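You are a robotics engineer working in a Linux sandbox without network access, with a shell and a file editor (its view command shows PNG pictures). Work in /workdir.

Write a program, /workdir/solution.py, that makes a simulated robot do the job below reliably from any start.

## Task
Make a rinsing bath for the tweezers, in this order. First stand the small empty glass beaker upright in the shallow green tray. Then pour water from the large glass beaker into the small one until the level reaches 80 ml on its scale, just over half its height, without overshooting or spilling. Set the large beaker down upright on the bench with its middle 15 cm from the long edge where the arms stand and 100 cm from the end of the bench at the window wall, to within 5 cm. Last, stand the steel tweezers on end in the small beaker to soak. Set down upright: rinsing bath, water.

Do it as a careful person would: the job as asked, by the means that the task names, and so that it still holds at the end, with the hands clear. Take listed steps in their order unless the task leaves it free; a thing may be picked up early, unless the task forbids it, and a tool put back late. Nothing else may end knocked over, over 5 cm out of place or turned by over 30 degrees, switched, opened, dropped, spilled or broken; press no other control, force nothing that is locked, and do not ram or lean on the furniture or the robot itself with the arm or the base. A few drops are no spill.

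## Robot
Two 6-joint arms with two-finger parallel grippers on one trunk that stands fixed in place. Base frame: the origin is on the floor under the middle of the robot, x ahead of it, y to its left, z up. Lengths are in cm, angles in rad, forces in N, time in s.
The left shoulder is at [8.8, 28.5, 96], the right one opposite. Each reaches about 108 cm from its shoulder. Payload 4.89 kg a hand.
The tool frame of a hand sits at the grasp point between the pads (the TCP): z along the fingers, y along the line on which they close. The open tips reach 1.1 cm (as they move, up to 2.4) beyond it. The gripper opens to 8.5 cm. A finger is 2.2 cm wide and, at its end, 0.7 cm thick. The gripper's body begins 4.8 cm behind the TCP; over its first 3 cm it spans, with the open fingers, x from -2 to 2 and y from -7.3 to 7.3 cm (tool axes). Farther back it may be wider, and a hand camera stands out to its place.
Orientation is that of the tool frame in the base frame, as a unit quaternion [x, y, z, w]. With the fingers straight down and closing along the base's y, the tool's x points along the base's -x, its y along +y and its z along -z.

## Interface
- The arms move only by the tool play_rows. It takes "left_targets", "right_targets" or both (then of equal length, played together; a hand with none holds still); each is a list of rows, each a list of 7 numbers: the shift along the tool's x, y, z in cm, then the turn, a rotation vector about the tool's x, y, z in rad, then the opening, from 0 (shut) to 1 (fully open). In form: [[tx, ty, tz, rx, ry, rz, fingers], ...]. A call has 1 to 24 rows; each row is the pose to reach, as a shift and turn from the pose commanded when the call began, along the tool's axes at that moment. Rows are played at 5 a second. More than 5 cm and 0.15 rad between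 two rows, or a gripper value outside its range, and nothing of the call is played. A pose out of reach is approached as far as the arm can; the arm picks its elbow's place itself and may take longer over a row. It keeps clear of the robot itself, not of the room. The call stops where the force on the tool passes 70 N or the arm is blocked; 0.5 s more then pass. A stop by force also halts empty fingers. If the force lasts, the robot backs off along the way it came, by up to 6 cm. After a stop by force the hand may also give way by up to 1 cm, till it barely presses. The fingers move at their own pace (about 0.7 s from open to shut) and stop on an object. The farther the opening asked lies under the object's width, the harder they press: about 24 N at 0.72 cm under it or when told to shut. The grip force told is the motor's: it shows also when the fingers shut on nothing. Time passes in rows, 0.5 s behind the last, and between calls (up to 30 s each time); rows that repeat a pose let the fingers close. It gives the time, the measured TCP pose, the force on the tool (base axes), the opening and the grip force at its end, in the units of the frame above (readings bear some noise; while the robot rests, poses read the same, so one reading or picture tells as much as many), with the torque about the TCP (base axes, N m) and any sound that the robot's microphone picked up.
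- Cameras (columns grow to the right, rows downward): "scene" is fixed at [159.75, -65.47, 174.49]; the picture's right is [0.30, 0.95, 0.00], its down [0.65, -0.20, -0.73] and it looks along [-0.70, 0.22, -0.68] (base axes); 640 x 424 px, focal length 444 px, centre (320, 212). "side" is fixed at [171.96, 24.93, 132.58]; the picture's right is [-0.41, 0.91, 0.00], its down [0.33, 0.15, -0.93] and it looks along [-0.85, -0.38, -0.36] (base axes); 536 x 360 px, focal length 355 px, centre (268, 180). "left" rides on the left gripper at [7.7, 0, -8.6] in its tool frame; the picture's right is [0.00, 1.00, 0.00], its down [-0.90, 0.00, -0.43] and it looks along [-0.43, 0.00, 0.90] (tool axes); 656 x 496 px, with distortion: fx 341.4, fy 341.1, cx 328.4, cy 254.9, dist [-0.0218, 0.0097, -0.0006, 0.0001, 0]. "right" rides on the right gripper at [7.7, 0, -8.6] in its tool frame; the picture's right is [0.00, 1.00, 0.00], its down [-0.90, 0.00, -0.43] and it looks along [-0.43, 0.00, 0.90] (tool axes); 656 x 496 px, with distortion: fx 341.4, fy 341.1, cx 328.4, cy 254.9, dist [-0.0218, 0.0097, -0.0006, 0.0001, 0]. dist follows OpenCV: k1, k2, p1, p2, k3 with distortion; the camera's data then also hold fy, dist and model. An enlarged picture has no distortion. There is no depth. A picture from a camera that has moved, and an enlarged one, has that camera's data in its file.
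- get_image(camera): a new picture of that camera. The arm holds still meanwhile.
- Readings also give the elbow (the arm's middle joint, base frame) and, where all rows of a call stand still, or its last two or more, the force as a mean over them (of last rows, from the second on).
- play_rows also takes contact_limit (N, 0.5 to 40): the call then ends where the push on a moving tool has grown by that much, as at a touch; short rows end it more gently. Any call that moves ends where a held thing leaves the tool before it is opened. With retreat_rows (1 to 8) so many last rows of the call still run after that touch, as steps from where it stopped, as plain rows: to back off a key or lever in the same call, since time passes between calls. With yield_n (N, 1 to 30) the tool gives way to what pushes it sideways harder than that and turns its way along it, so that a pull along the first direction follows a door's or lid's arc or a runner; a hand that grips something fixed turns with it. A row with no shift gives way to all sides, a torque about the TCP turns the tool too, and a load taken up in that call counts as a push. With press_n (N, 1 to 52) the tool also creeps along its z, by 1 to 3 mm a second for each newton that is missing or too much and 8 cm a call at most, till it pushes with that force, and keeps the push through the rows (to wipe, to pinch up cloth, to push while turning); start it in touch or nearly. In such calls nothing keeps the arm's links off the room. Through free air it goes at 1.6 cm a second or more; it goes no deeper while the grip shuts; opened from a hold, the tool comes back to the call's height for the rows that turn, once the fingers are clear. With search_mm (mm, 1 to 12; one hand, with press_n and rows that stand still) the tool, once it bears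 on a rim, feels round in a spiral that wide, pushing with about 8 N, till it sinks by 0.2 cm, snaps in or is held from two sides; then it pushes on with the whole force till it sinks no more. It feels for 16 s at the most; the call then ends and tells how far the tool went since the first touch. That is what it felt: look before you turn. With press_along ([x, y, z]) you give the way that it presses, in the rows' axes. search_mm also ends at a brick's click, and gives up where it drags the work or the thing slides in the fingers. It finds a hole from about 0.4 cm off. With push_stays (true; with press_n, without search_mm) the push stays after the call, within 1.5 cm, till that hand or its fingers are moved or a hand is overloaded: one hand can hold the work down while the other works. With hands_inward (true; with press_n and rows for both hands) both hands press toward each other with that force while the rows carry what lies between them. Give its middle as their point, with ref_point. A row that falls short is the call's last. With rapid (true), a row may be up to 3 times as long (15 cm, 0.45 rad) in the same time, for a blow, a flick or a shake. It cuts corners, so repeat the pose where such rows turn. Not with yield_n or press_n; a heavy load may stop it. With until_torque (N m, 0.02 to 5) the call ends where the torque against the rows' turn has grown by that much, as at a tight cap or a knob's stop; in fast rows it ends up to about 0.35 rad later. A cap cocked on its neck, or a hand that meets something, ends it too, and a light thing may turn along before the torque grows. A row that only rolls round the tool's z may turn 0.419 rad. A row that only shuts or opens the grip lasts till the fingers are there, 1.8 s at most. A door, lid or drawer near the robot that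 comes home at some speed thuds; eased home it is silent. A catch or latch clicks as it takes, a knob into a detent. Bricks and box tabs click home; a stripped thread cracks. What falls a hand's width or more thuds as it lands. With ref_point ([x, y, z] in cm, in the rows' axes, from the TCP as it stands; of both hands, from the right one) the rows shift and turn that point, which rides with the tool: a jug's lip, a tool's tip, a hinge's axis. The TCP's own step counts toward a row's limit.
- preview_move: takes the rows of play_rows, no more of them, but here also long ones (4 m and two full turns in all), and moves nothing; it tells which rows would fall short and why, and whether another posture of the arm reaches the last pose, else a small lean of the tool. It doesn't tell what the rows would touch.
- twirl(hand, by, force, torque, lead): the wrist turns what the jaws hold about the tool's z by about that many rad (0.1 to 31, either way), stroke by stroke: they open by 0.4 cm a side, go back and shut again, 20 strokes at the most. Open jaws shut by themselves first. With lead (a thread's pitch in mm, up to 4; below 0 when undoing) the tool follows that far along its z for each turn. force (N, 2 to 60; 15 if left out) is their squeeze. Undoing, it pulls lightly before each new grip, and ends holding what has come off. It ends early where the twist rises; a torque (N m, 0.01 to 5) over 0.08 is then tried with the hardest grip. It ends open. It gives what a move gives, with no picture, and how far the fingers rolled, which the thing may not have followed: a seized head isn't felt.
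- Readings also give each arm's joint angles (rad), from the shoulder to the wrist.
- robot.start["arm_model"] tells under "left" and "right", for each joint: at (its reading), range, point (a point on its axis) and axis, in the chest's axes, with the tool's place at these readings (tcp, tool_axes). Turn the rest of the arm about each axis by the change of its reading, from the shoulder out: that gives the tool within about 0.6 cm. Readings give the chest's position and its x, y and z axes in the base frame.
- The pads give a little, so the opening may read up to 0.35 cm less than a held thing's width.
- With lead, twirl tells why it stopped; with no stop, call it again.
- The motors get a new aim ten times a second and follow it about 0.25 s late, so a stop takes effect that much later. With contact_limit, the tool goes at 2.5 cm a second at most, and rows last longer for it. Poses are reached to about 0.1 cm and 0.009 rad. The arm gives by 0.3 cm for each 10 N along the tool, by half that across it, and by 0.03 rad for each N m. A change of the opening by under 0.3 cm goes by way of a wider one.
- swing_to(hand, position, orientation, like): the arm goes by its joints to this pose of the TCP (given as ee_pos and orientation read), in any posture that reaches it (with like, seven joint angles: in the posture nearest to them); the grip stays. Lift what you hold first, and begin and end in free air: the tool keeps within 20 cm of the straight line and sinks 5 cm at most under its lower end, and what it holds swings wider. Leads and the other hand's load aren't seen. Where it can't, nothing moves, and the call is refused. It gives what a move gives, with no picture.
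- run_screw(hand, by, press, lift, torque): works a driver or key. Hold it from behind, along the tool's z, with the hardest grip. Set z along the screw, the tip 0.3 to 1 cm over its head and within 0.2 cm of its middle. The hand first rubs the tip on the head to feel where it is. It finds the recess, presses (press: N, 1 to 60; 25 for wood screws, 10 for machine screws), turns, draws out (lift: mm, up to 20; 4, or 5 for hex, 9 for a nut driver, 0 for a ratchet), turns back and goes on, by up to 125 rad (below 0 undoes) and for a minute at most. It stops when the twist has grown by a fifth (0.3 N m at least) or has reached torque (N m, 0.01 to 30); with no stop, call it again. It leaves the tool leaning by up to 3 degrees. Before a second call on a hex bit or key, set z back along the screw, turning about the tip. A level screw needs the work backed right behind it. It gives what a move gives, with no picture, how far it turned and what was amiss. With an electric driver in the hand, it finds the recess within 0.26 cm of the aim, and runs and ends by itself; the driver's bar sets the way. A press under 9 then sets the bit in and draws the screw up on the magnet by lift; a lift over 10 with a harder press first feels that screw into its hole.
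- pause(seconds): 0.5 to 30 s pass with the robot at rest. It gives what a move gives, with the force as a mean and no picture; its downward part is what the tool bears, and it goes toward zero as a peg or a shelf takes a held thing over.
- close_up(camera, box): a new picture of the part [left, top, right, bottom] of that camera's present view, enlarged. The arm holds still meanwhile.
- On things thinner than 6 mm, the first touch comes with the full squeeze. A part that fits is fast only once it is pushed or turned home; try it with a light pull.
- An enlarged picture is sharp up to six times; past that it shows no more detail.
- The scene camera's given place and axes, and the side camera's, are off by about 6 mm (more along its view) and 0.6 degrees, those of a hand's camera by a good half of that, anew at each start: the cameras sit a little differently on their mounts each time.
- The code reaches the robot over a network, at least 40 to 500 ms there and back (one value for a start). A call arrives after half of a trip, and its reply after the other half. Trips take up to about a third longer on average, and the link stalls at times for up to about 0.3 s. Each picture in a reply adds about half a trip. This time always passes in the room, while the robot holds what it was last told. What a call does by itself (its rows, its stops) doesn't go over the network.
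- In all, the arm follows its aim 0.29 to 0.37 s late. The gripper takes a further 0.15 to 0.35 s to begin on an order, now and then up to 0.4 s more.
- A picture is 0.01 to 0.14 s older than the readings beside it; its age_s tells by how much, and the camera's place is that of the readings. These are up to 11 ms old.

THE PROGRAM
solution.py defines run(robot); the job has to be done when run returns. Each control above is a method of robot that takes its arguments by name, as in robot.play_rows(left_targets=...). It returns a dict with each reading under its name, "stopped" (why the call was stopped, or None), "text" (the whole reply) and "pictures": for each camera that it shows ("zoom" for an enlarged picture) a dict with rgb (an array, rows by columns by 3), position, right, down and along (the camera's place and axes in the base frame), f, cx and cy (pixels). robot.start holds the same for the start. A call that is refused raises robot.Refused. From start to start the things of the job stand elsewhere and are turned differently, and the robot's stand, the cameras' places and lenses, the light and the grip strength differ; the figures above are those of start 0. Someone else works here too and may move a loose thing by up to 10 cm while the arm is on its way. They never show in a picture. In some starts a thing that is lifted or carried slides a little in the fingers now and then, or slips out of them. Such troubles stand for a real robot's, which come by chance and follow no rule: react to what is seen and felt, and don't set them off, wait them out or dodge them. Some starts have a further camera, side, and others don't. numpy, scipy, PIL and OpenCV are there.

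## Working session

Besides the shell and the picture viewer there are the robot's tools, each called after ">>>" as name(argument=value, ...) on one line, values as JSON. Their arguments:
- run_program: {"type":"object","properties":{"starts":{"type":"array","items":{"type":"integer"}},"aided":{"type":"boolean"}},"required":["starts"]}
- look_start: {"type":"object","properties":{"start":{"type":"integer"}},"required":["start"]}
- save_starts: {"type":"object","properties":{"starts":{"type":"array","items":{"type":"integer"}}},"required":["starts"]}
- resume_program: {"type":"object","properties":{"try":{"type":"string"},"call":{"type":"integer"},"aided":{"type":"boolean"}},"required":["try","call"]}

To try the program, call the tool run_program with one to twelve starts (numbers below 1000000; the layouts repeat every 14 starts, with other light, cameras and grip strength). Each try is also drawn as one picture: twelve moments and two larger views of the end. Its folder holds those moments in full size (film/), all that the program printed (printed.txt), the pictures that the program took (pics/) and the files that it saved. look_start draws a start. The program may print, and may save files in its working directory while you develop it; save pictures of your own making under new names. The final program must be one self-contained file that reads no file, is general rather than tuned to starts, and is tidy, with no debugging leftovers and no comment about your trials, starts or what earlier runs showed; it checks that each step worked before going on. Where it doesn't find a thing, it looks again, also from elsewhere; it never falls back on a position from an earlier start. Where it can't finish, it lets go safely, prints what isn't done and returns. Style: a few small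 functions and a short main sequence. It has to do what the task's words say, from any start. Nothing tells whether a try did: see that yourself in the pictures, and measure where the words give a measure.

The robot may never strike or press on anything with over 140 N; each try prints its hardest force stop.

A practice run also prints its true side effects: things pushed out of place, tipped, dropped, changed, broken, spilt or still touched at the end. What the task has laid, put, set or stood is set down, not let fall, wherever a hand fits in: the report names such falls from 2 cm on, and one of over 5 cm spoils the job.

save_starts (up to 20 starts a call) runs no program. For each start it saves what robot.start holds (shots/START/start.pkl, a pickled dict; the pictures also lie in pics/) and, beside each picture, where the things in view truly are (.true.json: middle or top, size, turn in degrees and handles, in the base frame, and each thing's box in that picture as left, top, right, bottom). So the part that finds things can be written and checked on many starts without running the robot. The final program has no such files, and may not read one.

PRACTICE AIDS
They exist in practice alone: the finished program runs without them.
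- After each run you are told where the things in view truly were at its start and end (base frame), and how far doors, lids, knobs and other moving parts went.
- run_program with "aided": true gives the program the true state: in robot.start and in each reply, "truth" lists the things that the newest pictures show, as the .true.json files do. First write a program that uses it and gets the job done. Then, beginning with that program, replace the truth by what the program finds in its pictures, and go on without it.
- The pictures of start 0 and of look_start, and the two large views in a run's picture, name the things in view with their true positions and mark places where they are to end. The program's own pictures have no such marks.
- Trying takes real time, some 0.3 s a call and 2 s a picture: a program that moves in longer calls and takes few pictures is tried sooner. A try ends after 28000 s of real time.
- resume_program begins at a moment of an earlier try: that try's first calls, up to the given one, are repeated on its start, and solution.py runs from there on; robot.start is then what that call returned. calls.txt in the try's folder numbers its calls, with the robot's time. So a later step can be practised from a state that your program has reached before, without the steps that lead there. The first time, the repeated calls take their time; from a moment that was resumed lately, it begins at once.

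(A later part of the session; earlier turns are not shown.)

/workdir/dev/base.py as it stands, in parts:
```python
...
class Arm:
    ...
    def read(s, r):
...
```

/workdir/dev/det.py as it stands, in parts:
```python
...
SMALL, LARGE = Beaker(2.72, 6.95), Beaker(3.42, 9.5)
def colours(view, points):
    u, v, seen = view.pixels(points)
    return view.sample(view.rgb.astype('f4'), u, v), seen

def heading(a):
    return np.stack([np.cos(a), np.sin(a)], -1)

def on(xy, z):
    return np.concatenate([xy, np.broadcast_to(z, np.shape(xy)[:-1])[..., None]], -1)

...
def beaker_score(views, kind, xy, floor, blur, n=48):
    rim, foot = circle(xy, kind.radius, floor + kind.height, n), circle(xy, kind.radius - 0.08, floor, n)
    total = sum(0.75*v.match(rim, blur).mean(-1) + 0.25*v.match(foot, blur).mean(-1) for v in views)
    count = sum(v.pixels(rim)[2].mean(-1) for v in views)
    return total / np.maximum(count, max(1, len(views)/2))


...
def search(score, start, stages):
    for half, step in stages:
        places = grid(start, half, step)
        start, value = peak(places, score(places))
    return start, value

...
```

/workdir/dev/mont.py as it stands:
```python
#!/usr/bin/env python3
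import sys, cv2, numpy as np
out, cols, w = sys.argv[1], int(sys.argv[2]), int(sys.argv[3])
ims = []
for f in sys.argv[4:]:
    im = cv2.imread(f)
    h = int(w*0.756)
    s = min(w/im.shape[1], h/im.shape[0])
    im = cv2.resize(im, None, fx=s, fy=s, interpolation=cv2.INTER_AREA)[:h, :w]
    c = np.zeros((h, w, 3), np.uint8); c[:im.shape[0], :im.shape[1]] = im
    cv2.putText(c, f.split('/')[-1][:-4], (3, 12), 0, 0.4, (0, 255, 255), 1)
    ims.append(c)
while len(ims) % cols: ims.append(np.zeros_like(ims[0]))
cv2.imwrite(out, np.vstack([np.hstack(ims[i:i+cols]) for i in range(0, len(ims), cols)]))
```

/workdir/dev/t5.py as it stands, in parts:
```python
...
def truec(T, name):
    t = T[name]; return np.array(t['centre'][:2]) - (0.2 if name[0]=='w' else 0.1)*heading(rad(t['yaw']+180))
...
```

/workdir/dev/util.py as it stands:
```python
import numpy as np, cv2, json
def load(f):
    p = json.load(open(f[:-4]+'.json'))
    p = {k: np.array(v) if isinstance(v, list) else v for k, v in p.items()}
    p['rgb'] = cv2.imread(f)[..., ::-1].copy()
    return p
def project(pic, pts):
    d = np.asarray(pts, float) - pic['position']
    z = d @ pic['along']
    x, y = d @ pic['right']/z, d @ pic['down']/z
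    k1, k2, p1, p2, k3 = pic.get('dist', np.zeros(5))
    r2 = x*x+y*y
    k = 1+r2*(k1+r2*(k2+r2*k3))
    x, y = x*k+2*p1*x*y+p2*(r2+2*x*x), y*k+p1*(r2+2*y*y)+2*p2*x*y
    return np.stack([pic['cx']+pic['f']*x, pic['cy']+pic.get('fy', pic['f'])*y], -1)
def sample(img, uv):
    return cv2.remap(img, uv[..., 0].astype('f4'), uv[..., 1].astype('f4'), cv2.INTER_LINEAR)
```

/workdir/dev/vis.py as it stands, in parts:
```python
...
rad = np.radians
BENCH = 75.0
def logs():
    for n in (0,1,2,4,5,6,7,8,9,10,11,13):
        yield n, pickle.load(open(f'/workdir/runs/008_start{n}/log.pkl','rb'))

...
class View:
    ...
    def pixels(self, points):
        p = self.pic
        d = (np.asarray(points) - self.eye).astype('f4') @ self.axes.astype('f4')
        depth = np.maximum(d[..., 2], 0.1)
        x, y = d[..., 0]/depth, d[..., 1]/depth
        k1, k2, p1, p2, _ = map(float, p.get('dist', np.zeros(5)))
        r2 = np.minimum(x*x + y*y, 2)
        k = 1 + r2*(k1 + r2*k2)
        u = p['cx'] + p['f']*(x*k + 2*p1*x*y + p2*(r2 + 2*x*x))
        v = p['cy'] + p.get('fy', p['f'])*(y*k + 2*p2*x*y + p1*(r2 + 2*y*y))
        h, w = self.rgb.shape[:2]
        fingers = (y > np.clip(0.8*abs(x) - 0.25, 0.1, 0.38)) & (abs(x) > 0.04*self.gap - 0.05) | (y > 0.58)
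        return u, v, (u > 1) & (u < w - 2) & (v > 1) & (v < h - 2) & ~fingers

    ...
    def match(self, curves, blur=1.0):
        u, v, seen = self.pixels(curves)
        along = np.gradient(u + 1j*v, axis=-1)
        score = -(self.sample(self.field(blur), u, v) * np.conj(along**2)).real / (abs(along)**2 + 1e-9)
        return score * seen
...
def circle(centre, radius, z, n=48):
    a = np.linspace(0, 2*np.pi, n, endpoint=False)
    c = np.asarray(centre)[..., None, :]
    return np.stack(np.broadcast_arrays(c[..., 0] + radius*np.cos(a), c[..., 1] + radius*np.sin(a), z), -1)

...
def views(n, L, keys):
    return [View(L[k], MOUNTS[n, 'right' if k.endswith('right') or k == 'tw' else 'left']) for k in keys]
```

View /workdir/v/a.png

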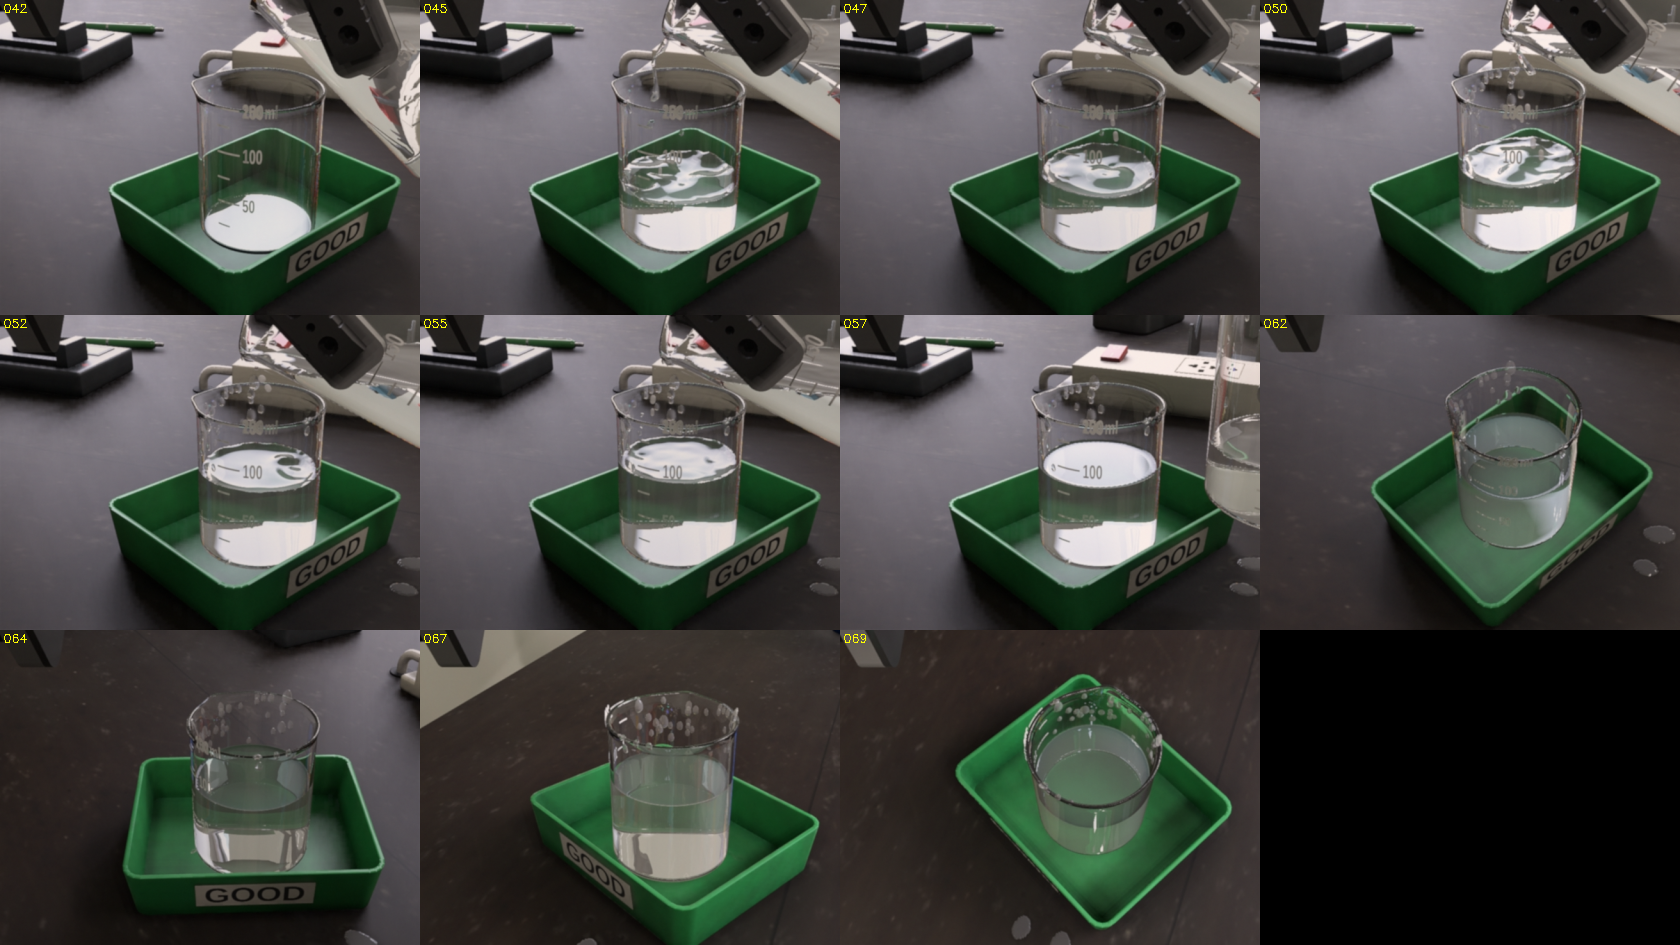

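```bash
cd /workdir/dev; cat > t6.py <<'E'
from det import *
import glob,sys
RIM=82.35
def fit_rim(v, c):
    def score(p):
        return v.match(circle(p[...,:2], 2.72, RIM+0*p[...,:1], 60), 3).mean(-1)
    return search(score, c, [(1.2,0.05)])
ims=[]
for f in sorted(glob.glob('/workdir/runs/00[457]_start3/pics/*_zoom.png')):
    v = View(load(f), np.zeros(6))
    c, s = fit_rim(v, [59,-10.8])
    zs = np.arange(75.8, 81.6, 0.02)
    out=[]
    for r in (2.55,2.63):
        m = v.match(circle(np.tile(c,(len(zs),1)), r, zs[:,None], 72), 3)
        a = np.linspace(0,2*np.pi,72,endpoint=False); d = (v.eye[:2]-c); d/=np.linalg.norm(d)
        w = heading(a)@d
        near = m[:, w>0.35].mean(1); far = m[:, w<-0.35].mean(1)
        for sc in (near, far, (near+far)/2):
            i = sc.argmax(); o = sc[abs(zs-zs[i])>0.3].max()
            out.append('%3.0f(%.2f/%.2f)'%((zs[i]-(RIM-6.5))*21.7, sc[i], o))
    print(f.split('/')[-3][:3], f[-12:-9], c.round(2), round(s,2), *out)
E
python3 t6.py
```

```text
004 039 [ 59.6 -11.1] 0.72  -1(0.74/0.20)  66(0.56/0.50)  -1(0.58/0.32)  -1(0.86/0.18)  64(0.55/0.50)  -1(0.56/0.30)
004 043 [ 59.6 -11.1] 0.72  -1(0.74/0.20)  66(0.57/0.50)  -1(0.58/0.32)  -1(0.86/0.18)  64(0.56/0.50)  -1(0.57/0.30)
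004 047 [ 59.55 -11.1 ] 0.62  -1(0.59/0.31)  71(0.46/0.35)  -1(0.45/0.26)  -1(0.69/0.30)  71(0.44/0.35)  -1(0.47/0.25)
004 051 [ 59.6 -11.1] 0.62  10(0.64/0.49)  10(0.77/0.45)  10(0.71/0.42)  -1(0.63/0.63)   8(0.76/0.44)  10(0.67/0.50)
004 055 [ 59.55 -11.2 ] 0.59  19(0.78/0.65)   5(0.77/0.61)  19(0.70/0.50)  21(0.75/0.74)   4(0.75/0.60)  18(0.65/0.63)
004 059 [ 59.6  -11.15] 0.57  34(0.82/0.62)  19(0.73/0.58)  32(0.69/0.40)  35(0.79/0.74)  18(0.70/0.59)  31(0.65/0.39)
004 063 [ 59.6  -11.15] 0.62  40(0.79/0.64)  31(0.66/0.41)  42(0.57/0.44)  41(0.79/0.75)  29(0.64/0.41)  41(0.58/0.42)
004 067 [ 59.55 -11.15] 0.56  56(0.87/0.68)  58(0.66/0.52)  57(0.76/0.44)  57(0.87/0.78)  56(0.67/0.51)  57(0.77/0.46)
004 071 [ 59.55 -11.1 ] 0.59  62(0.87/0.69)  53(0.77/0.58)  63(0.72/0.48)  63(0.87/0.79)  52(0.76/0.57)  63(0.72/0.54)
004 075 [ 59.55 -11.1 ] 0.58  75(0.86/0.70)  67(0.63/0.46)  77(0.65/0.37)  77(0.85/0.80)  66(0.62/0.42)  76(0.64/0.39)
004 079 [ 59.55 -11.1 ] 0.59  84(0.90/0.71)  76(0.66/0.53)  84(0.71/0.40)  85(0.89/0.81)  75(0.64/0.52)  84(0.70/0.39)
004 083 [ 59.55 -11.1 ] 0.6  95(0.75/0.72)  86(0.67/0.41)  95(0.58/0.38)  -1(0.82/0.75)  85(0.66/0.41)  95(0.57/0.39)
004 092 [ 59.5  -11.15] 0.46  88(0.87/0.79)  86(0.79/0.28)  87(0.81/0.39)  90(0.86/0.81)  85(0.77/0.27)  87(0.74/0.39)
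005 040 [58.7 -9.6] 0.25   1(0.73/0.73)  30(0.57/0.36)  29(0.45/0.41)   2(0.71/0.68)  28(0.55/0.32)  29(0.45/0.41)
005 042 [58.8 -9.6] 0.28  -1(0.69/0.56)  65(0.56/0.45)  64(0.55/0.50)   0(0.69/0.54)  64(0.53/0.43)  64(0.53/0.49)
005 045 [58.75 -9.6 ] 0.29  -1(0.72/0.66)  70(0.49/0.42)  72(0.56/0.43)   1(0.71/0.63)  69(0.47/0.41)  74(0.53/0.36)
005 047 [58.7 -9.6] 0.33   1(0.75/0.73)  69(0.59/0.54)  74(0.63/0.44)   2(0.73/0.70)  67(0.56/0.53)  76(0.62/0.44)
005 049 [58.8 -9.6] 0.31  -1(0.70/0.62)  67(0.66/0.36)  68(0.61/0.37)   0(0.69/0.59)  66(0.66/0.36)  67(0.57/0.41)
007 042 [ 59.55 -11.1 ] 0.68  -1(0.83/0.17)  66(0.66/0.51)  -1(0.67/0.38)  -1(0.88/0.16)  65(0.65/0.51)  -1(0.62/0.39)
007 045 [ 59.55 -11.1 ] 0.66  -1(0.71/0.66)  50(0.68/0.63)  51(0.65/0.51)  -1(0.78/0.68)  49(0.68/0.62)  48(0.65/0.54)
007 047 [ 59.55 -11.1 ] 0.65  54(0.82/0.74)  58(0.77/0.54)  57(0.78/0.58)  54(0.82/0.78)  56(0.76/0.54)  56(0.79/0.61)
007 050 [ 59.45 -11.1 ] 0.62  63(0.84/0.77)  67(0.82/0.52)  66(0.79/0.54)  64(0.85/0.79)  66(0.80/0.52)  66(0.81/0.55)
007 052 [ 59.55 -11.1 ] 0.63  74(0.84/0.71)  68(0.75/0.68)  73(0.76/0.60)  74(0.85/0.76)  67(0.75/0.68)  74(0.77/0.51)
007 055 [ 59.5 -11.1] 0.63  83(0.88/0.74)  85(0.76/0.72)  83(0.81/0.49)  84(0.87/0.78)  84(0.76/0.72)  84(0.81/0.43)
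007 057 [ 59.55 -11.1 ] 0.65  79(0.93/0.68)  76(0.95/0.57)  77(0.93/0.45)  79(0.92/0.75)  74(0.94/0.62)  77(0.91/0.46)
007 062 [ 59.4  -11.05] 0.71  76(0.75/0.71)  80(0.80/0.77)  78(0.77/0.68)  -1(0.82/0.74)  79(0.77/0.75)  79(0.76/0.64)
007 064 [ 59.55 -10.75] 0.57  77(0.79/0.63)  76(0.43/0.38)  76(0.61/0.35)  78(0.78/0.71)  74(0.42/0.38)  77(0.58/0.38)
007 067 [ 59.2  -10.35] 0.66  77(0.65/0.52)  76(0.61/0.32)  77(0.62/0.22)  -1(0.71/0.63)  75(0.61/0.29)  77(0.56/0.34)
007 069 [ 59.2 -10.4] 0.71 124(0.76/0.73)  73(0.81/0.69)  71(0.67/0.57) 124(0.75/0.70)  70(0.81/0.69)  70(0.72/0.62)
```

```bash
cd /workdir
cd dev; cat > t7.py <<'E'
from det import *
from t5 import truec
def held(theta, r=3.4, H=9.3):
    x = np.linspace(-r, r, 400)
    return np.trapezoid(2*np.sqrt(np.maximum(r*r-x*x, 0))*np.clip(H-(r-x)*np.tan(theta), 0, None), x)
print([(a, round(held(rad(a)))) for a in range(50,76,2)])
for n, L in logs():
    T = L['truth']; top = T['bench back strip_top']['top']; edge, end = top[0]-13, top[1]+135
    v, = views(n, L, ('over_left',))
    ys = np.arange(10,110,0.25)
    pts = on(np.stack(np.broadcast_arrays(edge+np.arange(1,6,0.5), ys[:,None]),-1), BENCH)
    rgb, seen = colours(v, pts); light = np.where(seen, rgb.mean(-1), np.inf).min(1)
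    ok = np.isfinite(light); dark = light < 1.8*np.median(light[ok][:100])
    e = ys[np.argmax(np.cumsum(np.where(ok, 2*dark-1, 0)))]
    print(n, round(e-end,2), np.round(np.median(light[ok][:100])), np.round(light[(ys>end+1)&(ys<end+5)].min()), end=' | ')
    c = truec(T, 'water beaker')
    for key in ('large_top_z','large_z'):
        v, = views(n, L, (key,))
        q,_ = search(lambda g: beaker_score([v], LARGE, g, BENCH, 3.0), c, [(1.0, 0.05)])
        zs = np.arange(76.5,83,0.03)
        sc = v.match(circle(np.tile(q,(len(zs),1)), 3.32, zs[:,None], 72), 3).mean(-1)
        i = sc.argmax(); print(key, zs[i].round(2), sc[i].round(2), sc[abs(zs-zs[i])>0.5].max().round(2), end=' | ')
    c = truec(T, 'small rinsing beaker'); v, = views(n, L, ('small_z',))
    q,_ = search(lambda g: beaker_score([v], SMALL, g, BENCH, 3.0), c, [(1.0, 0.05)])
    angles, a = rad(np.arange(0, 360, 2.0)), rad(np.linspace(-20, 20, 21))
    bump = 0.34*np.exp(-abs(a/rad(13))**1.5)
    fit = lambda r: v.match(on(q + r[:, None]*heading(angles[:, None] + a), BENCH + SMALL.height), 2.0).mean(-1)
    s = fit(SMALL.radius+bump) - fit(SMALL.radius+0.38-bump); i = s.argmax(); d = abs((angles-angles[i]+np.pi)%(2*np.pi)-np.pi)
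    print('small spout', round((np.degrees(angles[i])-T['small rinsing beaker']['yaw'])%360-180), s[i].round(2), s[d>0.5].max().round(2))
E
python3 t7.py; cd ..; python3 dev/mont.py v/a.png 3 560 runs/004_start3/pics/0{08,10,17,19,22,25}_left.png
```

```text
[(50, 191), (52, 180), (54, 168), (56, 155), (58, 142), (60, 129), (62, 117), (64, 105), (66, 93), (68, 82), (70, 71), (72, 61), (74, 51)]
0 -0.5 57.0 194.0 | large_top_z 80.31 0.8 0.73 | large_z 80.13 0.74 0.52 | small spout 1 0.63 0.34
1 -0.5 46.0 146.0 | large_top_z 79.29 0.89 0.87 | large_z 79.95 0.74 0.58 | small spout -4 0.8 0.28
2 -0.5 48.0 142.0 | large_top_z 79.32 0.95 0.93 | large_z 79.8 0.74 0.58 | small spout 1 0.61 0.32
4 -0.75 59.0 153.0 | large_top_z 78.93 0.89 0.87 | large_z 79.83 0.78 0.51 | small spout 3 0.52 0.44
5 -0.5 53.0 167.0 | large_top_z 79.32 0.92 0.9 | large_z 79.71 0.79 0.53 | small spout -3 0.52 0.48
6 -0.5 59.0 166.0 | large_top_z 79.56 0.93 0.91 | large_z 79.74 0.72 0.55 | small spout -3 0.38 0.35
7 -0.75 47.0 151.0 | large_top_z 79.23 0.9 0.88 | large_z 79.71 0.7 0.44 | small spout 1 0.54 0.35
8 -0.75 58.0 170.0 | large_top_z 79.26 0.91 0.9 | large_z 79.68 0.78 0.58 | small spout -71 0.4 0.37
9 -0.75 57.0 172.0 | large_top_z 79.53 0.92 0.88 | large_z 79.95 0.79 0.64 | small spout -3 0.71 0.4
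10 -0.75 45.0 140.0 | large_top_z 79.05 0.87 0.83 | large_z 79.74 0.78 0.62 | small spout 1 0.67 0.39
11 -0.25 44.0 129.0 | large_top_z 79.11 0.9 0.85 | large_z 79.68 0.64 0.5 | small spout -79 0.4 0.34
13 -0.5 49.0 142.0 | large_top_z 79.38 0.93 0.91 | large_z 79.86 0.73 0.57 | small spout -1 0.5 0.34
```

View /workdir/v/a.png

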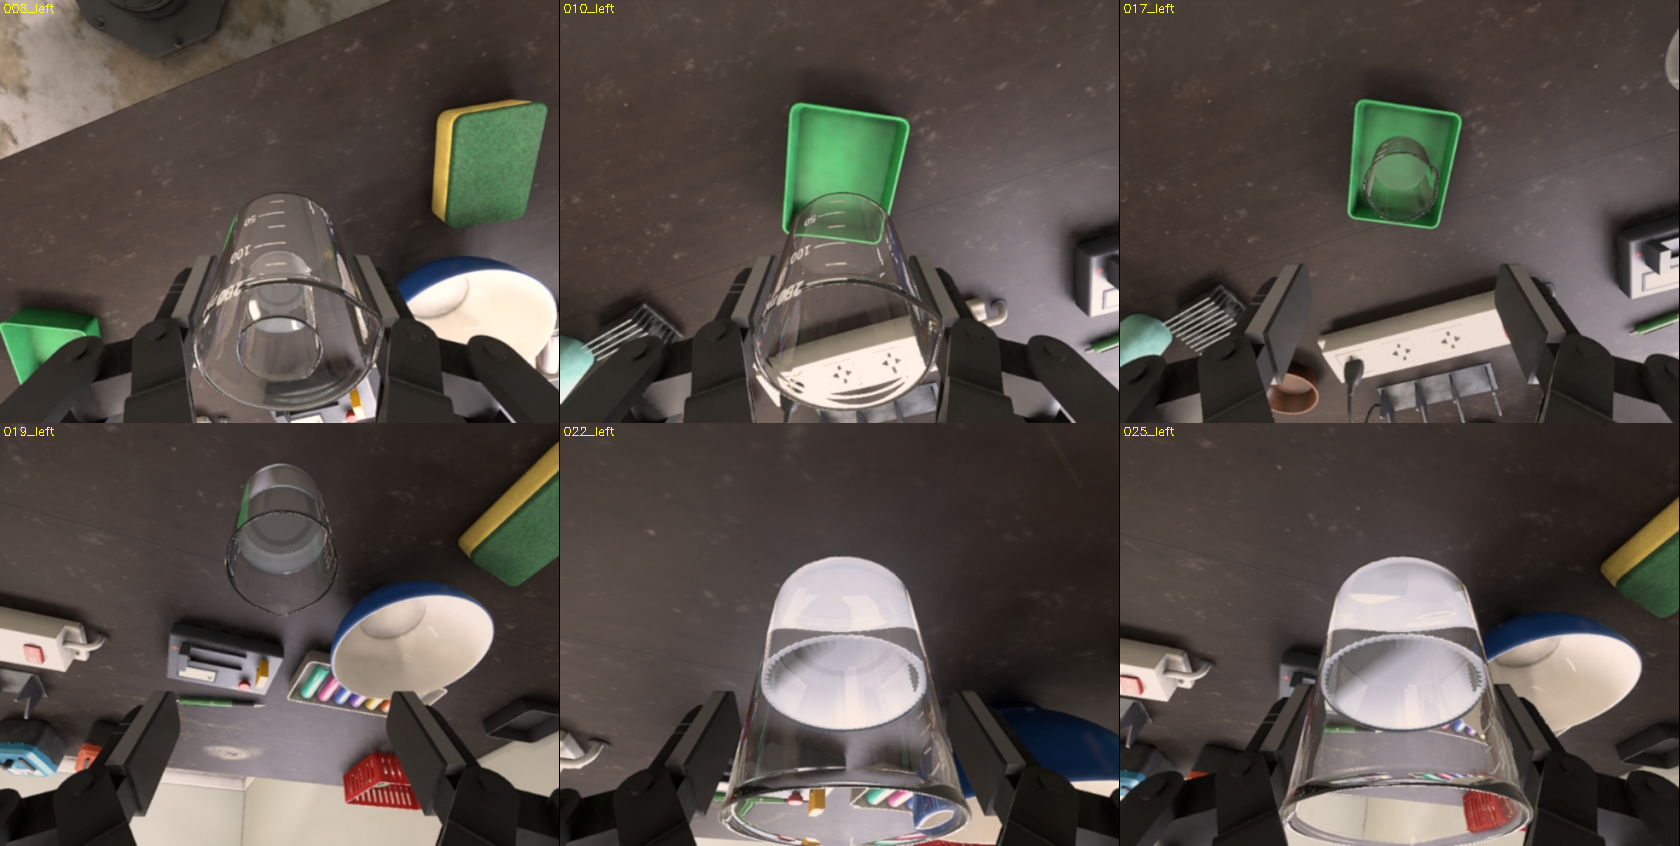

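```bash
cd /workdir/dev; cat > t8.py <<'E'
from det import *
import time
def axes(yaw, tilt): return Rot.from_euler('ZY', [yaw, np.pi - tilt]).as_matrix()
CAM=np.array([7.7,0,-8.6])
def outline(kind, ro, rf):
    a = np.linspace(-1,1,16)
    rim = [on(kind.radius*heading(a*np.pi/2+k), 0) for k in (0,np.pi)]
    foot = on(rf*heading(np.pi+a*1.1), -kind.height)
    sides = [on(np.tile(ro*heading(s*rad(110)),(16,1)), -kind.height*(0.65+0.3*a)) for s in (-1,1)]
    return np.array([*rim, foot, *sides])
for nm, kind, depth, lean, ro, gap in (('008',SMALL,1.95,0,2.75,5.5),('010',SMALL,1.95,0,2.75,5.5),('022',LARGE,3.2,20,3.5,8.5),('025',LARGE,3.2,20,3.5,7)):
    pic = load(f'/workdir/runs/004_start3/pics/{nm}_left.png')
    v = View(pic, np.zeros(6), gap)
    Fn = np.array([[0,1,0],[-0.9,0,-0.43],[-0.43,0,0.9]]).T; Fn/=np.linalg.norm(Fn,axis=0)
    R = v.axes@Fn.T; p = v.eye - R@CAM
    U = R@axes(0,rad(lean)).T
    for ro_,rf in ((ro-.1,ro-.25),(ro-.05,ro-0.15),(ro,ro-0.1),(ro+.05,ro)):
        o = outline(kind, ro_, rf)
        def curves(q):
            x,y,z,a = (q[...,i,None,None] for i in range(4))
            c,s=np.cos(a),np.sin(a)
            ox,oz=o[...,0],o[...,2]+depth
            return p+np.stack([x+c*ox+s*oz, y+o[...,1], z-s*ox+c*oz],-1)@U.T
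        t=time.time()
        q,s = search(lambda q: v.match(curves(q), 2.0).mean((-1,-2)), [0,0,0,0], [([1.2,0.15,1.5,0.3],[0.15,0.15,0.15,0.03]),([.15,.15,.15,.03],[.05,.05,.05,.006])])
        print(nm, ro_, rf, q[:3].round(2), np.degrees(q[3]).round(1), round(s,2), v.match(curves(q),2.0).mean(-1).round(2), round(time.time()-t,1))
    if kind is LARGE:
        zs=np.arange(-7.5,-2,0.02)
        sc = v.match(p+(circle(np.tile(q[:2],(len(zs),1)),3.33,zs[:,None]+depth+q[2],72))@U.T,2.0).mean(-1); i=sc.argmax()
        print('surface', zs[i], sc[i], sc[abs(zs-zs[i])>0.5].max())
E
sed -i 's/(y > 0.58)/(y > 0.7)/' vis.py; python3 t8.py
```

```text
008 2.65 2.5 [ 0.65 -0.15 -1.35] 3.8 0.41 [0.13 0.3  0.65 0.55 0.45] 0.3
008 2.7 2.6 [ 0.8  -0.15 -1.35] 4.1 0.42 [0.18 0.32 0.65 0.5  0.43] 0.2
008 2.75 2.65 [ 0.8  -0.15 -1.25] 3.8 0.42 [0.22 0.32 0.65 0.5  0.42] 0.2
008 2.8 2.75 [ 0.85 -0.15 -1.35] 2.8 0.42 [0.21 0.32 0.66 0.5  0.42] 0.3
010 2.65 2.5 [-0.    0.05 -1.65] -4.8 0.5 [0.18 0.26 0.79 0.71 0.57] 0.3
010 2.7 2.6 [-0.1   0.15 -1.5 ] -6.5 0.51 [0.07 0.3  0.81 0.68 0.68] 0.3
010 2.75 2.65 [-0.05  0.15 -1.55] -6.9 0.52 [0.07 0.3  0.81 0.7  0.71] 0.2
010 2.8 2.75 [-0.    0.15 -1.6 ] -7.6 0.52 [0.07 0.29 0.8  0.69 0.73] 0.2
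022 3.4 3.25 [-0.25  0.2  -0.05] 1.7 0.65 [0.35 0.35 0.97 0.86 0.73] 0.3
022 3.45 3.35 [-0.15  0.2  -0.05] 1.4 0.66 [0.37 0.35 0.97 0.86 0.73] 0.2
022 3.5 3.4 [-0.05  0.25 -0.1 ] 1.7 0.67 [0.38 0.41 0.97 0.84 0.73] 0.2
022 3.55 3.5 [ 0.95  0.1  -0.95] 10.3 0.66 [0.29 0.48 0.96 0.89 0.7 ] 0.2
surface -4.500000000000064 0.6518227 0.4857732
025 3.4 3.25 [-0.35  0.1   0.05] 1.0 0.59 [0.35 0.23 0.95 0.72 0.68] 0.3
025 3.45 3.35 [-0.3   0.1   0.05] 0.7 0.59 [0.35 0.23 0.95 0.71 0.68] 0.2
025 3.5 3.4 [-0.15  0.2  -0.  ] 0.3 0.59 [0.33 0.3  0.96 0.7  0.65] 0.2
025 3.55 3.5 [-0.1   0.1  -0.05] 0.3 0.58 [0.35 0.23 0.96 0.7  0.67] 0.3
surface -4.720000000000059 0.67493 0.21950589
```

```bash
cd /workdir/dev; grep -n "left_ee_pos\|get_image" /workdir/runs/004_start3/calls.txt | head; sed -n 1,14p /workdir/runs/004_start3/calls.txt | cut -c1-200; cat > t9.py <<'E'
exec(open('t8.py').read().split('for nm')[0])
ims=[]
for nm, kind, depth, lean, ro, gap in (('010',SMALL,1.95,0,2.75,5.5),('025',LARGE,3.2,20,3.5,7)):
    pic = load(f'/workdir/runs/004_start3/pics/{nm}_left.png')
    v = View(pic, np.zeros(6), gap)
    Fn = np.array([[0,1,0],[-0.9,0,-0.43],[-0.43,0,0.9]]).T; Fn/=np.linalg.norm(Fn,axis=0)
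    R = v.axes@Fn.T; p = v.eye - R@CAM; print(p)
    U = R@axes(0,rad(lean)).T
    o = outline(kind, ro, ro-0.1)+[0,0,depth]
    u,w,seen = v.pixels(p+o@U.T)
    im = cv2.resize(pic['rgb'][...,::-1],None,fx=2,fy=2)
    for a,b,s in zip(u.ravel(),w.ravel(),seen.ravel()): cv2.circle(im,(int(2*a),int(2*b)),2,(0,255,0) if s else (0,0,255),-1)
    ims.append(im[250:,300:1050])
cv2.imwrite('/workdir/v/a.png',np.hstack(ims))
E
python3 t9.py
```

```text
6:6 12.9 s get_image
8:8 16.4 s get_image
13:13 23.2 s get_image
15:15 26.3 s get_image
17:17 29.3 s get_image
20:20 34.1 s get_image
65:65 524.2 s get_image
1 3.1 s play_rows
2 5.6 s play_rows
3 8.3 s play_rows
4 10.1 s play_rows
5 12.9 s play_rows
6 12.9 s get_image
7 16.3 s play_rows
8 16.4 s get_image
9 18.1 s play_rows
10 20.2 s play_rows
11 21.3 s play_rows
12 23.2 s play_rows
13 23.2 s get_image
14 26.2 s play_rows
[ 59.05047421 -10.87095659  91.90849586]
[58.3531244  16.84642765 90.8743344 ]
```

View /workdir/v/a.png

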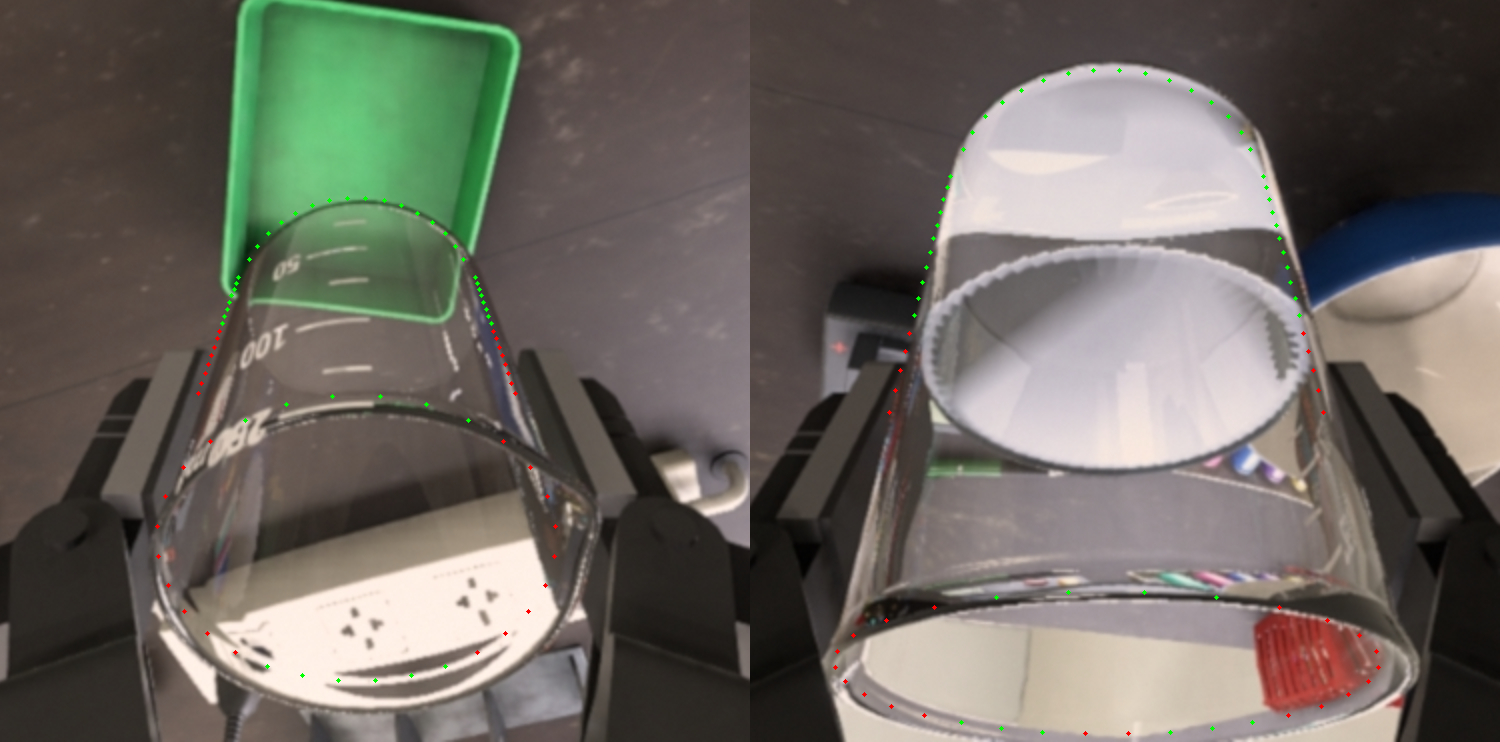

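```bash
cd /workdir/dev; sed -i 's/v = View(pic, np.zeros(6), gap)/v = View(pic, np.zeros(6), 99)/; s/((ro-.1,ro-.25),(ro-.05,ro-0.15),(ro,ro-0.1),(ro+.05,ro))/((ro-.05,ro-0.1),(ro,ro-0.05))/; s/linspace(-1,1,16)/linspace(-1,1,24)/; s/(16,1)/(24,1)/' t8.py; python3 t8.py; sed 's/, 2.0)/, 3.5)/g' t8.py > t8b.py; python3 t8b.py
```

```text
008 2.7 2.65 [-0.2   0.1   0.45] -1.7 0.76 [0.85 0.72 0.74 0.82 0.69] 0.5
008 2.75 2.7 [-0.05  0.1   0.4 ] -0.3 0.76 [0.86 0.71 0.74 0.81 0.71] 0.4
010 2.7 2.65 [-0.15  0.15  0.4 ] -2.1 0.81 [0.93 0.68 0.78 0.82 0.85] 0.4
010 2.75 2.7 [-0.05  0.15  0.35] -2.1 0.8 [0.93 0.66 0.77 0.82 0.84] 0.3
022 3.45 3.4 [ 0.05  0.1  -0.1 ] 1.7 0.85 [0.68 0.78 0.98 0.93 0.87] 0.3
022 3.5 3.45 [ 0.1  0.1 -0.1] 1.4 0.86 [0.71 0.79 0.98 0.94 0.9 ] 0.3
surface -4.8000000000000576 0.9225822 0.3662085
025 3.45 3.4 [-0.15  0.15  0.05] 1.0 0.84 [0.74 0.72 0.96 0.88 0.89] 0.4
025 3.5 3.45 [ 0.05  0.15 -0.05] 0.7 0.84 [0.76 0.73 0.95 0.87 0.89] 0.3
surface -4.8000000000000576 0.8833829 0.3203898
008 2.7 2.65 [-0.2   0.1   0.45] -1.7 0.7 [0.85 0.72 0.74 0.82 0.69] 0.4
008 2.75 2.7 [-0.15  0.1   0.4 ] -2.1 0.7 [0.84 0.74 0.73 0.81 0.69] 0.4
010 2.7 2.65 [-0.1   0.1   0.35] -2.1 0.75 [0.91 0.68 0.77 0.8  0.86] 0.4
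010 2.75 2.7 [-0.   0.1  0.3] -2.4 0.75 [0.91 0.67 0.73 0.81 0.86] 0.4
022 3.45 3.4 [0.1  0.2  0.45] 9.6 0.86 [0.72 0.86 0.89 0.92 0.93] 0.4
022 3.5 3.45 [0.15 0.2  0.45] 9.6 0.86 [0.73 0.86 0.85 0.92 0.91] 0.3
surface -5.300000000000047 0.8850928 0.31658813
025 3.45 3.4 [-0.1   0.15  0.05] 1.0 0.81 [0.75 0.7  0.96 0.88 0.89] 0.4
025 3.5 3.45 [ 0.05  0.2  -0.  ] 0.7 0.8 [0.76 0.73 0.94 0.83 0.87] 0.3
surface -4.860000000000056 0.8755331 0.33865047
```

```bash
cd /workdir/dev; cat > main.py <<'E'
"""Makes a rinsing bath for the tweezers.

The left hand stands the small beaker in the tray, pours from the large one and sets that down.
The right hand watches the level and then stands the tweezers in the bath. All things are found
with the hand cameras; glass is found by laying its known outline over the edges in a picture.

Lengths are in cm. A pose is (x, y, z, yaw, tilt): at a positive tilt the fingers lean from
straight down toward the heading given by the yaw, with the camera beneath them.
"""
from collections import namedtuple
from types import SimpleNamespace

import cv2
import numpy as np
from scipy import ndimage, optimize
from scipy.spatial import cKDTree
from scipy.spatial.transform import Rotation

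rad = np.radians

# A beaker is gripped `depth` under its rim, with the hand at the tilt `lean`.
Beaker = namedtuple('Beaker', 'name radius height spout depth lean')
# A thing in the hand: its origin (a beaker's rim, the tweezers' tips) in the tool frame,
# and the hand's tilt at which it stands upright.
Hold = namedtuple('Hold', 'origin lean')

SMALL = Beaker('small beaker', 2.72, 6.95, 0.34, 1.95, 0.0)
LARGE = Beaker('large beaker', 3.42, 9.5, 0.42, 3.2, rad(20))
BENCH = 75.0
TRAY_FLOOR = BENCH + 0.4
TRAY_HALF, TRAY_HEIGHT = np.array([5.42, 4.42]), 2.6
BATH_RIM = TRAY_FLOOR + SMALL.height
BATH_BOTTOM = BATH_RIM - 6.5
ML_PER_CM = 21.7
LEVEL = 80.0
GOAL = (15.0, 100.0)
TWEEZERS = 11.8
CAMERA = np.array([7.7, 0.0, -8.6])
TRAVEL = 92.0
ATTEMPTS = 4


class Setback(Exception):
    """A step did not go as it should."""


def expect(condition, trouble):
    if not condition:
        raise Setback(trouble)


# ---------------------------------------------------------------- geometry

def heading(angle):
    return np.stack([np.cos(angle), np.sin(angle)], -1)


def at_height(xy, z):
    return np.stack(np.broadcast_arrays(xy[..., 0], xy[..., 1], z), -1)


def circle(centre, radius, z, count=48):
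    around = heading(np.linspace(0, 2 * np.pi, count, endpoint=False))
    return at_height(np.asarray(centre)[..., None, :] + radius * around, z)


def cylinder(centre, radius, bottom, top):
    return circle(centre, radius, np.linspace(bottom, top, 10)[:, None], 24).reshape(-1, 3)


def grid(centre, half, step):
    ticks = [c + np.arange(-h, h + 1e-6, s) for c, h, s in np.broadcast(centre, half, step)]
    return np.stack(np.meshgrid(*ticks, indexing='ij'), -1)


def peak(places, scores):
    best = np.unravel_index(np.argmax(scores), scores.shape)
    return places[best], float(scores[best])


def search(score, place, *stages):
    """The best place and its score, on ever finer grids given as (half width, step)."""
    for half, step in stages:
        places = grid(place, half, step)
        place, value = peak(places, score(places))
    return place, value


def tool_axes(yaw, tilt):
    return Rotation.from_euler('ZY', [yaw, np.pi - tilt]).as_matrix()


def pose_for(point, yaw, tilt, offset):
    """The pose that brings a point of the tool frame, `offset`, to `point`."""
    return np.r_[point - tool_axes(yaw, tilt) @ offset, yaw, tilt]


def view_pose(target, yaw, slant, distance):
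    ray = np.r_[np.sin(slant) * heading(yaw), -np.cos(slant)]
    return pose_for(target - distance * ray, yaw, slant - rad(25.5), CAMERA)


def carry_pose(hold, point, yaw, tip=0.0, part=(0, 0, 0)):
    """The pose that brings a part of the held thing to `point`, tipped toward the heading."""
    return pose_for(point, yaw, hold.lean - tip, hold.origin + tool_axes(0, hold.lean).T @ part)


def above(pose, z=TRAVEL):
    return np.r_[pose[:2], z, pose[3:]]


def clearance(pose, gap, clutter):
    """The room between the hand, taken as a set of balls, and the clutter's points."""
    side = np.array([(0, gap / 2 + 0.3, 0.8, 0.9), (0, gap / 2 + 0.5, -1.3, 1.0),
                     (0, gap / 2 + 1.6, -3.6, 1.7), (0, gap / 4 + 2.7, -7.5, 2.5)])
    middle = [(0, 0, -8, 3.7), (0, 0, -13, 4.3), (0, 0, -18, 4.3), (0, 0, -24, 6), (8.2, 0, -9.6, 3)]
    balls = np.vstack([side, side * [1, -1, 1, 1], middle])
    centres = pose[:3] + balls[:, :3] @ tool_axes(*pose[3:]).T
    return np.min(cKDTree(clutter).query(centres)[0] - balls[:, 3])


# ---------------------------------------------------------------- pictures

class View:
    """A hand camera's picture, with the camera's place corrected for its mount."""

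    def __init__(self, picture, mount, gap=None):
        axes = np.column_stack([picture['right'], picture['down'], picture['along']])
        self.eye = picture['position'] + axes @ mount[:3]
        self.axes = axes @ Rotation.from_rotvec(mount[3:]).as_matrix()
        self.picture, self.rgb, self.gap = picture, picture['rgb'], gap
        self.focal = float(picture['f']), float(picture.get('fy', picture['f']))
        self.centre = float(picture['cx']), float(picture['cy'])
        self.distortion = np.asarray(picture.get('dist', np.zeros(5)), float)
        self.edges = {}

    def pixels(self, points):
        """Columns and rows of the points, and whether they are seen past the empty fingers."""
        local = (points - self.eye).astype('f4') @ self.axes.astype('f4')
        x, y = (local[..., i] / np.maximum(local[..., 2], 0.1) for i in (0, 1))
        r2 = np.minimum(x * x + y * y, 2)
        scale = 1 + r2 * (float(self.distortion[0]) + r2 * float(self.distortion[1]))
        u, v = self.centre[0] + self.focal[0] * x * scale, self.centre[1] + self.focal[1] * y * scale
        seen = (u > 1) & (u < self.rgb.shape[1] - 2) & (v > 1) & (v < self.rgb.shape[0] - 2)
        if self.gap is not None:
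            beside = (y > np.clip(0.8 * abs(x) - 0.25, 0.1, 0.38)) & (abs(x) > 0.04 * self.gap - 0.05)
            seen &= ~beside & (y < 0.6)
        return u, v, seen

    def rays(self, pixels):
        lens = np.diag([*self.focal, 1.0])
        lens[:2, 2] = self.centre
        xy = cv2.undistortPoints(pixels[:, None], lens, self.distortion)[:, 0]
        rays = np.c_[xy, np.ones(len(xy))] @ self.axes.T
        return rays / np.linalg.norm(rays, axis=1, keepdims=True)

    def colours(self, points):
        u, v, seen = self.pixels(points)
        planes = [ndimage.map_coordinates(self.rgb[..., i], [v, u], 'f4', order=1) for i in range(3)]
        return np.stack(planes, -1), seen

    def match(self, curves, blur=1.0):
        """For each point of the curves, how well an edge runs along there, from -1 to 1."""
        if blur not in self.edges:
            image = cv2.GaussianBlur(np.sqrt(self.rgb.astype('f4') + 8), (0, 0), 0.8)
            slope = cv2.Sobel(image, -1, 1, 0) + 1j * cv2.Sobel(image, -1, 0, 1)
            turn, power = (ndimage.gaussian_filter(a.sum(2), blur) for a in (slope ** 2, abs(slope) ** 2))
            self.edges[blur] = turn / (power + 4 * np.median(power) + 1e-6)
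        u, v, seen = self.pixels(curves)
        along = np.gradient(u + 1j * v, axis=-1) ** 2
        edges = ndimage.map_coordinates(self.edges[blur], [v, u], order=1)
        return -seen * (edges * along.conj()).real / (abs(along) + 1e-9)


def calibrate(pictures):
    """The camera's shift and turn on its mount that make the rays to the same features meet."""
    sift = cv2.SIFT_create(2500, contrastThreshold=0.015, enable_precise_upscale=True)
    features = [sift.detectAndCompute(cv2.cvtColor(p['rgb'], cv2.COLOR_RGB2GRAY), None) for p in pictures]
    pairs = []
    for i, j in zip(*np.triu_indices(len(pictures), 1)):
        matches = cv2.BFMatcher().knnMatch(features[i][1], features[j][1], k=2)
        spots = np.reshape([(features[i][0][m.queryIdx].pt, features[j][0][m.trainIdx].pt)
                            for m, n in matches if m.distance < 0.75 * n.distance], (-1, 2, 2))
        spots = spots[np.linalg.norm(spots[:, 0] - spots[:, 1], axis=1) > 4]
        if len(spots):
            pairs.append((i, j, spots))

    def misses(mount):
        views = [View(p, mount) for p in pictures]
        errors = [mount[:3] / 0.6, mount[3:] / 0.012]
        for i, j, spots in pairs:
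            a, b, base = views[i].rays(spots[:, 0]), views[j].rays(spots[:, 1]), views[j].eye - views[i].eye
            size = np.hypot(*(np.linalg.norm(np.cross(base, ray), axis=1) for ray in (a, b)))
            errors.append(views[i].focal[0] * np.cross(a, b) @ base / (size + 1e-9))
        return np.concatenate(errors)

    mount = np.zeros(6)
    for scale in (3, 0.4):
        mount = optimize.least_squares(misses, mount, loss='cauchy', f_scale=scale,
                                       x_scale=[1] * 3 + [0.02] * 3).x
    return mount


# ---------------------------------------------------------------- the arms

class Arm:
    def __init__(self, robot, name):
        self.robot, self.name = robot, name
        self.side = 1 if name == 'left' else -1
        self.opening, self.mount = 1.0, np.zeros(6)
        self.hold = self.source = None
        self.read(robot.start)
        self.first_picture = robot.start['pictures'][name]
        self.first_place = self.position, self.axes

    def read(self, reply):
        self.position = np.array(reply[self.name + '_ee_pos'], float)
        self.axes = Rotation.from_quat(reply[self.name + '_orientation']).as_matrix()
        self.gap = reply[self.name + '_finger_gap']
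        yaw, tilt = np.arctan2(-self.axes[0, 1], self.axes[1, 1]), np.arctan2(*-self.axes[2, [0, 2]])
        self.pose = self.unwound(np.r_[self.position, yaw, tilt])
        return reply

    def unwound(self, pose):
        """The same pose with its yaw within half a turn of the middle of the wrist's range."""
        wrist = pose[:2] - 24.2 * tool_axes(*pose[3:])[:2, 2] - (6, 42 * self.side)
        middle = np.arctan2(wrist[1], wrist[0]) + self.side * np.arcsin(13.3 / max(np.hypot(*wrist), 14))
        return np.r_[pose[:3], middle + (pose[3] - middle + np.pi) % (2 * np.pi) - np.pi, pose[4]]

    def targets(self, poses):
        rows = [[*self.axes.T @ (pose[:3] - self.position),
                 *Rotation.from_matrix(self.axes.T @ tool_axes(*pose[3:])).as_rotvec(), self.opening]
                for pose in poses]
        return {self.name + '_targets': np.array(rows).tolist()}

    def reaches(self, poses):
        stops = [self.pose] + [self.unwound(pose) for pose in poses]
        legs = [np.linspace(a, b, 24 // len(poses) + 1)[1:] for a, b in zip(stops, stops[1:])]
        try:
            return 'every row is in reach' in self.robot.preview_move(**self.targets(np.vstack(legs)))['text']
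        except self.robot.Refused:
            return False

    def play(self, poses, **options):
        """Plays the poses; tells whether a touch, where one was felt for, ended them early."""
        for first in range(0, len(poses), 24):
            reply = self.read(self.robot.play_rows(**self.targets(poses[first:first + 24]), **options))
            if reply['stopped']:
                expect('contact_limit' in options, f"the {self.name} arm stopped: {reply['stopped']}")
                return True
        return False

    def go(self, pose, pace=1.0):
        """Moves straight to the pose, easing in and out."""
        way = self.unwound(pose) - self.pose
        count = int(3 + max(np.linalg.norm(way[:3]) / 5, np.linalg.norm(way[3:]) / 0.16) / pace)
        ease = (1 - np.cos(np.pi * np.minimum(np.arange(1, count + 3) / count, 1))) / 2
        self.play(self.pose + ease[:, None] * way, rapid=True)

    def travel(self, pose, pace=1.0):
        """Goes to the pose by way of the free air over the things on the bench."""
        if self.pose[2] < TRAVEL - 1:
            self.go(above(self.pose), 0.5)
        if pose[2] < TRAVEL - 1:
            self.go(above(pose), pace)
        self.go(pose, pace if pose[2] >= TRAVEL - 1 else 0.5)

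    def feel(self, poses, force):
        return self.play(poses, contact_limit=force)

    def feel_to(self, pose, step, force=4.0):
        way = self.unwound(pose) - self.pose
        count = int(np.linalg.norm(way[:3]) / step) + 2
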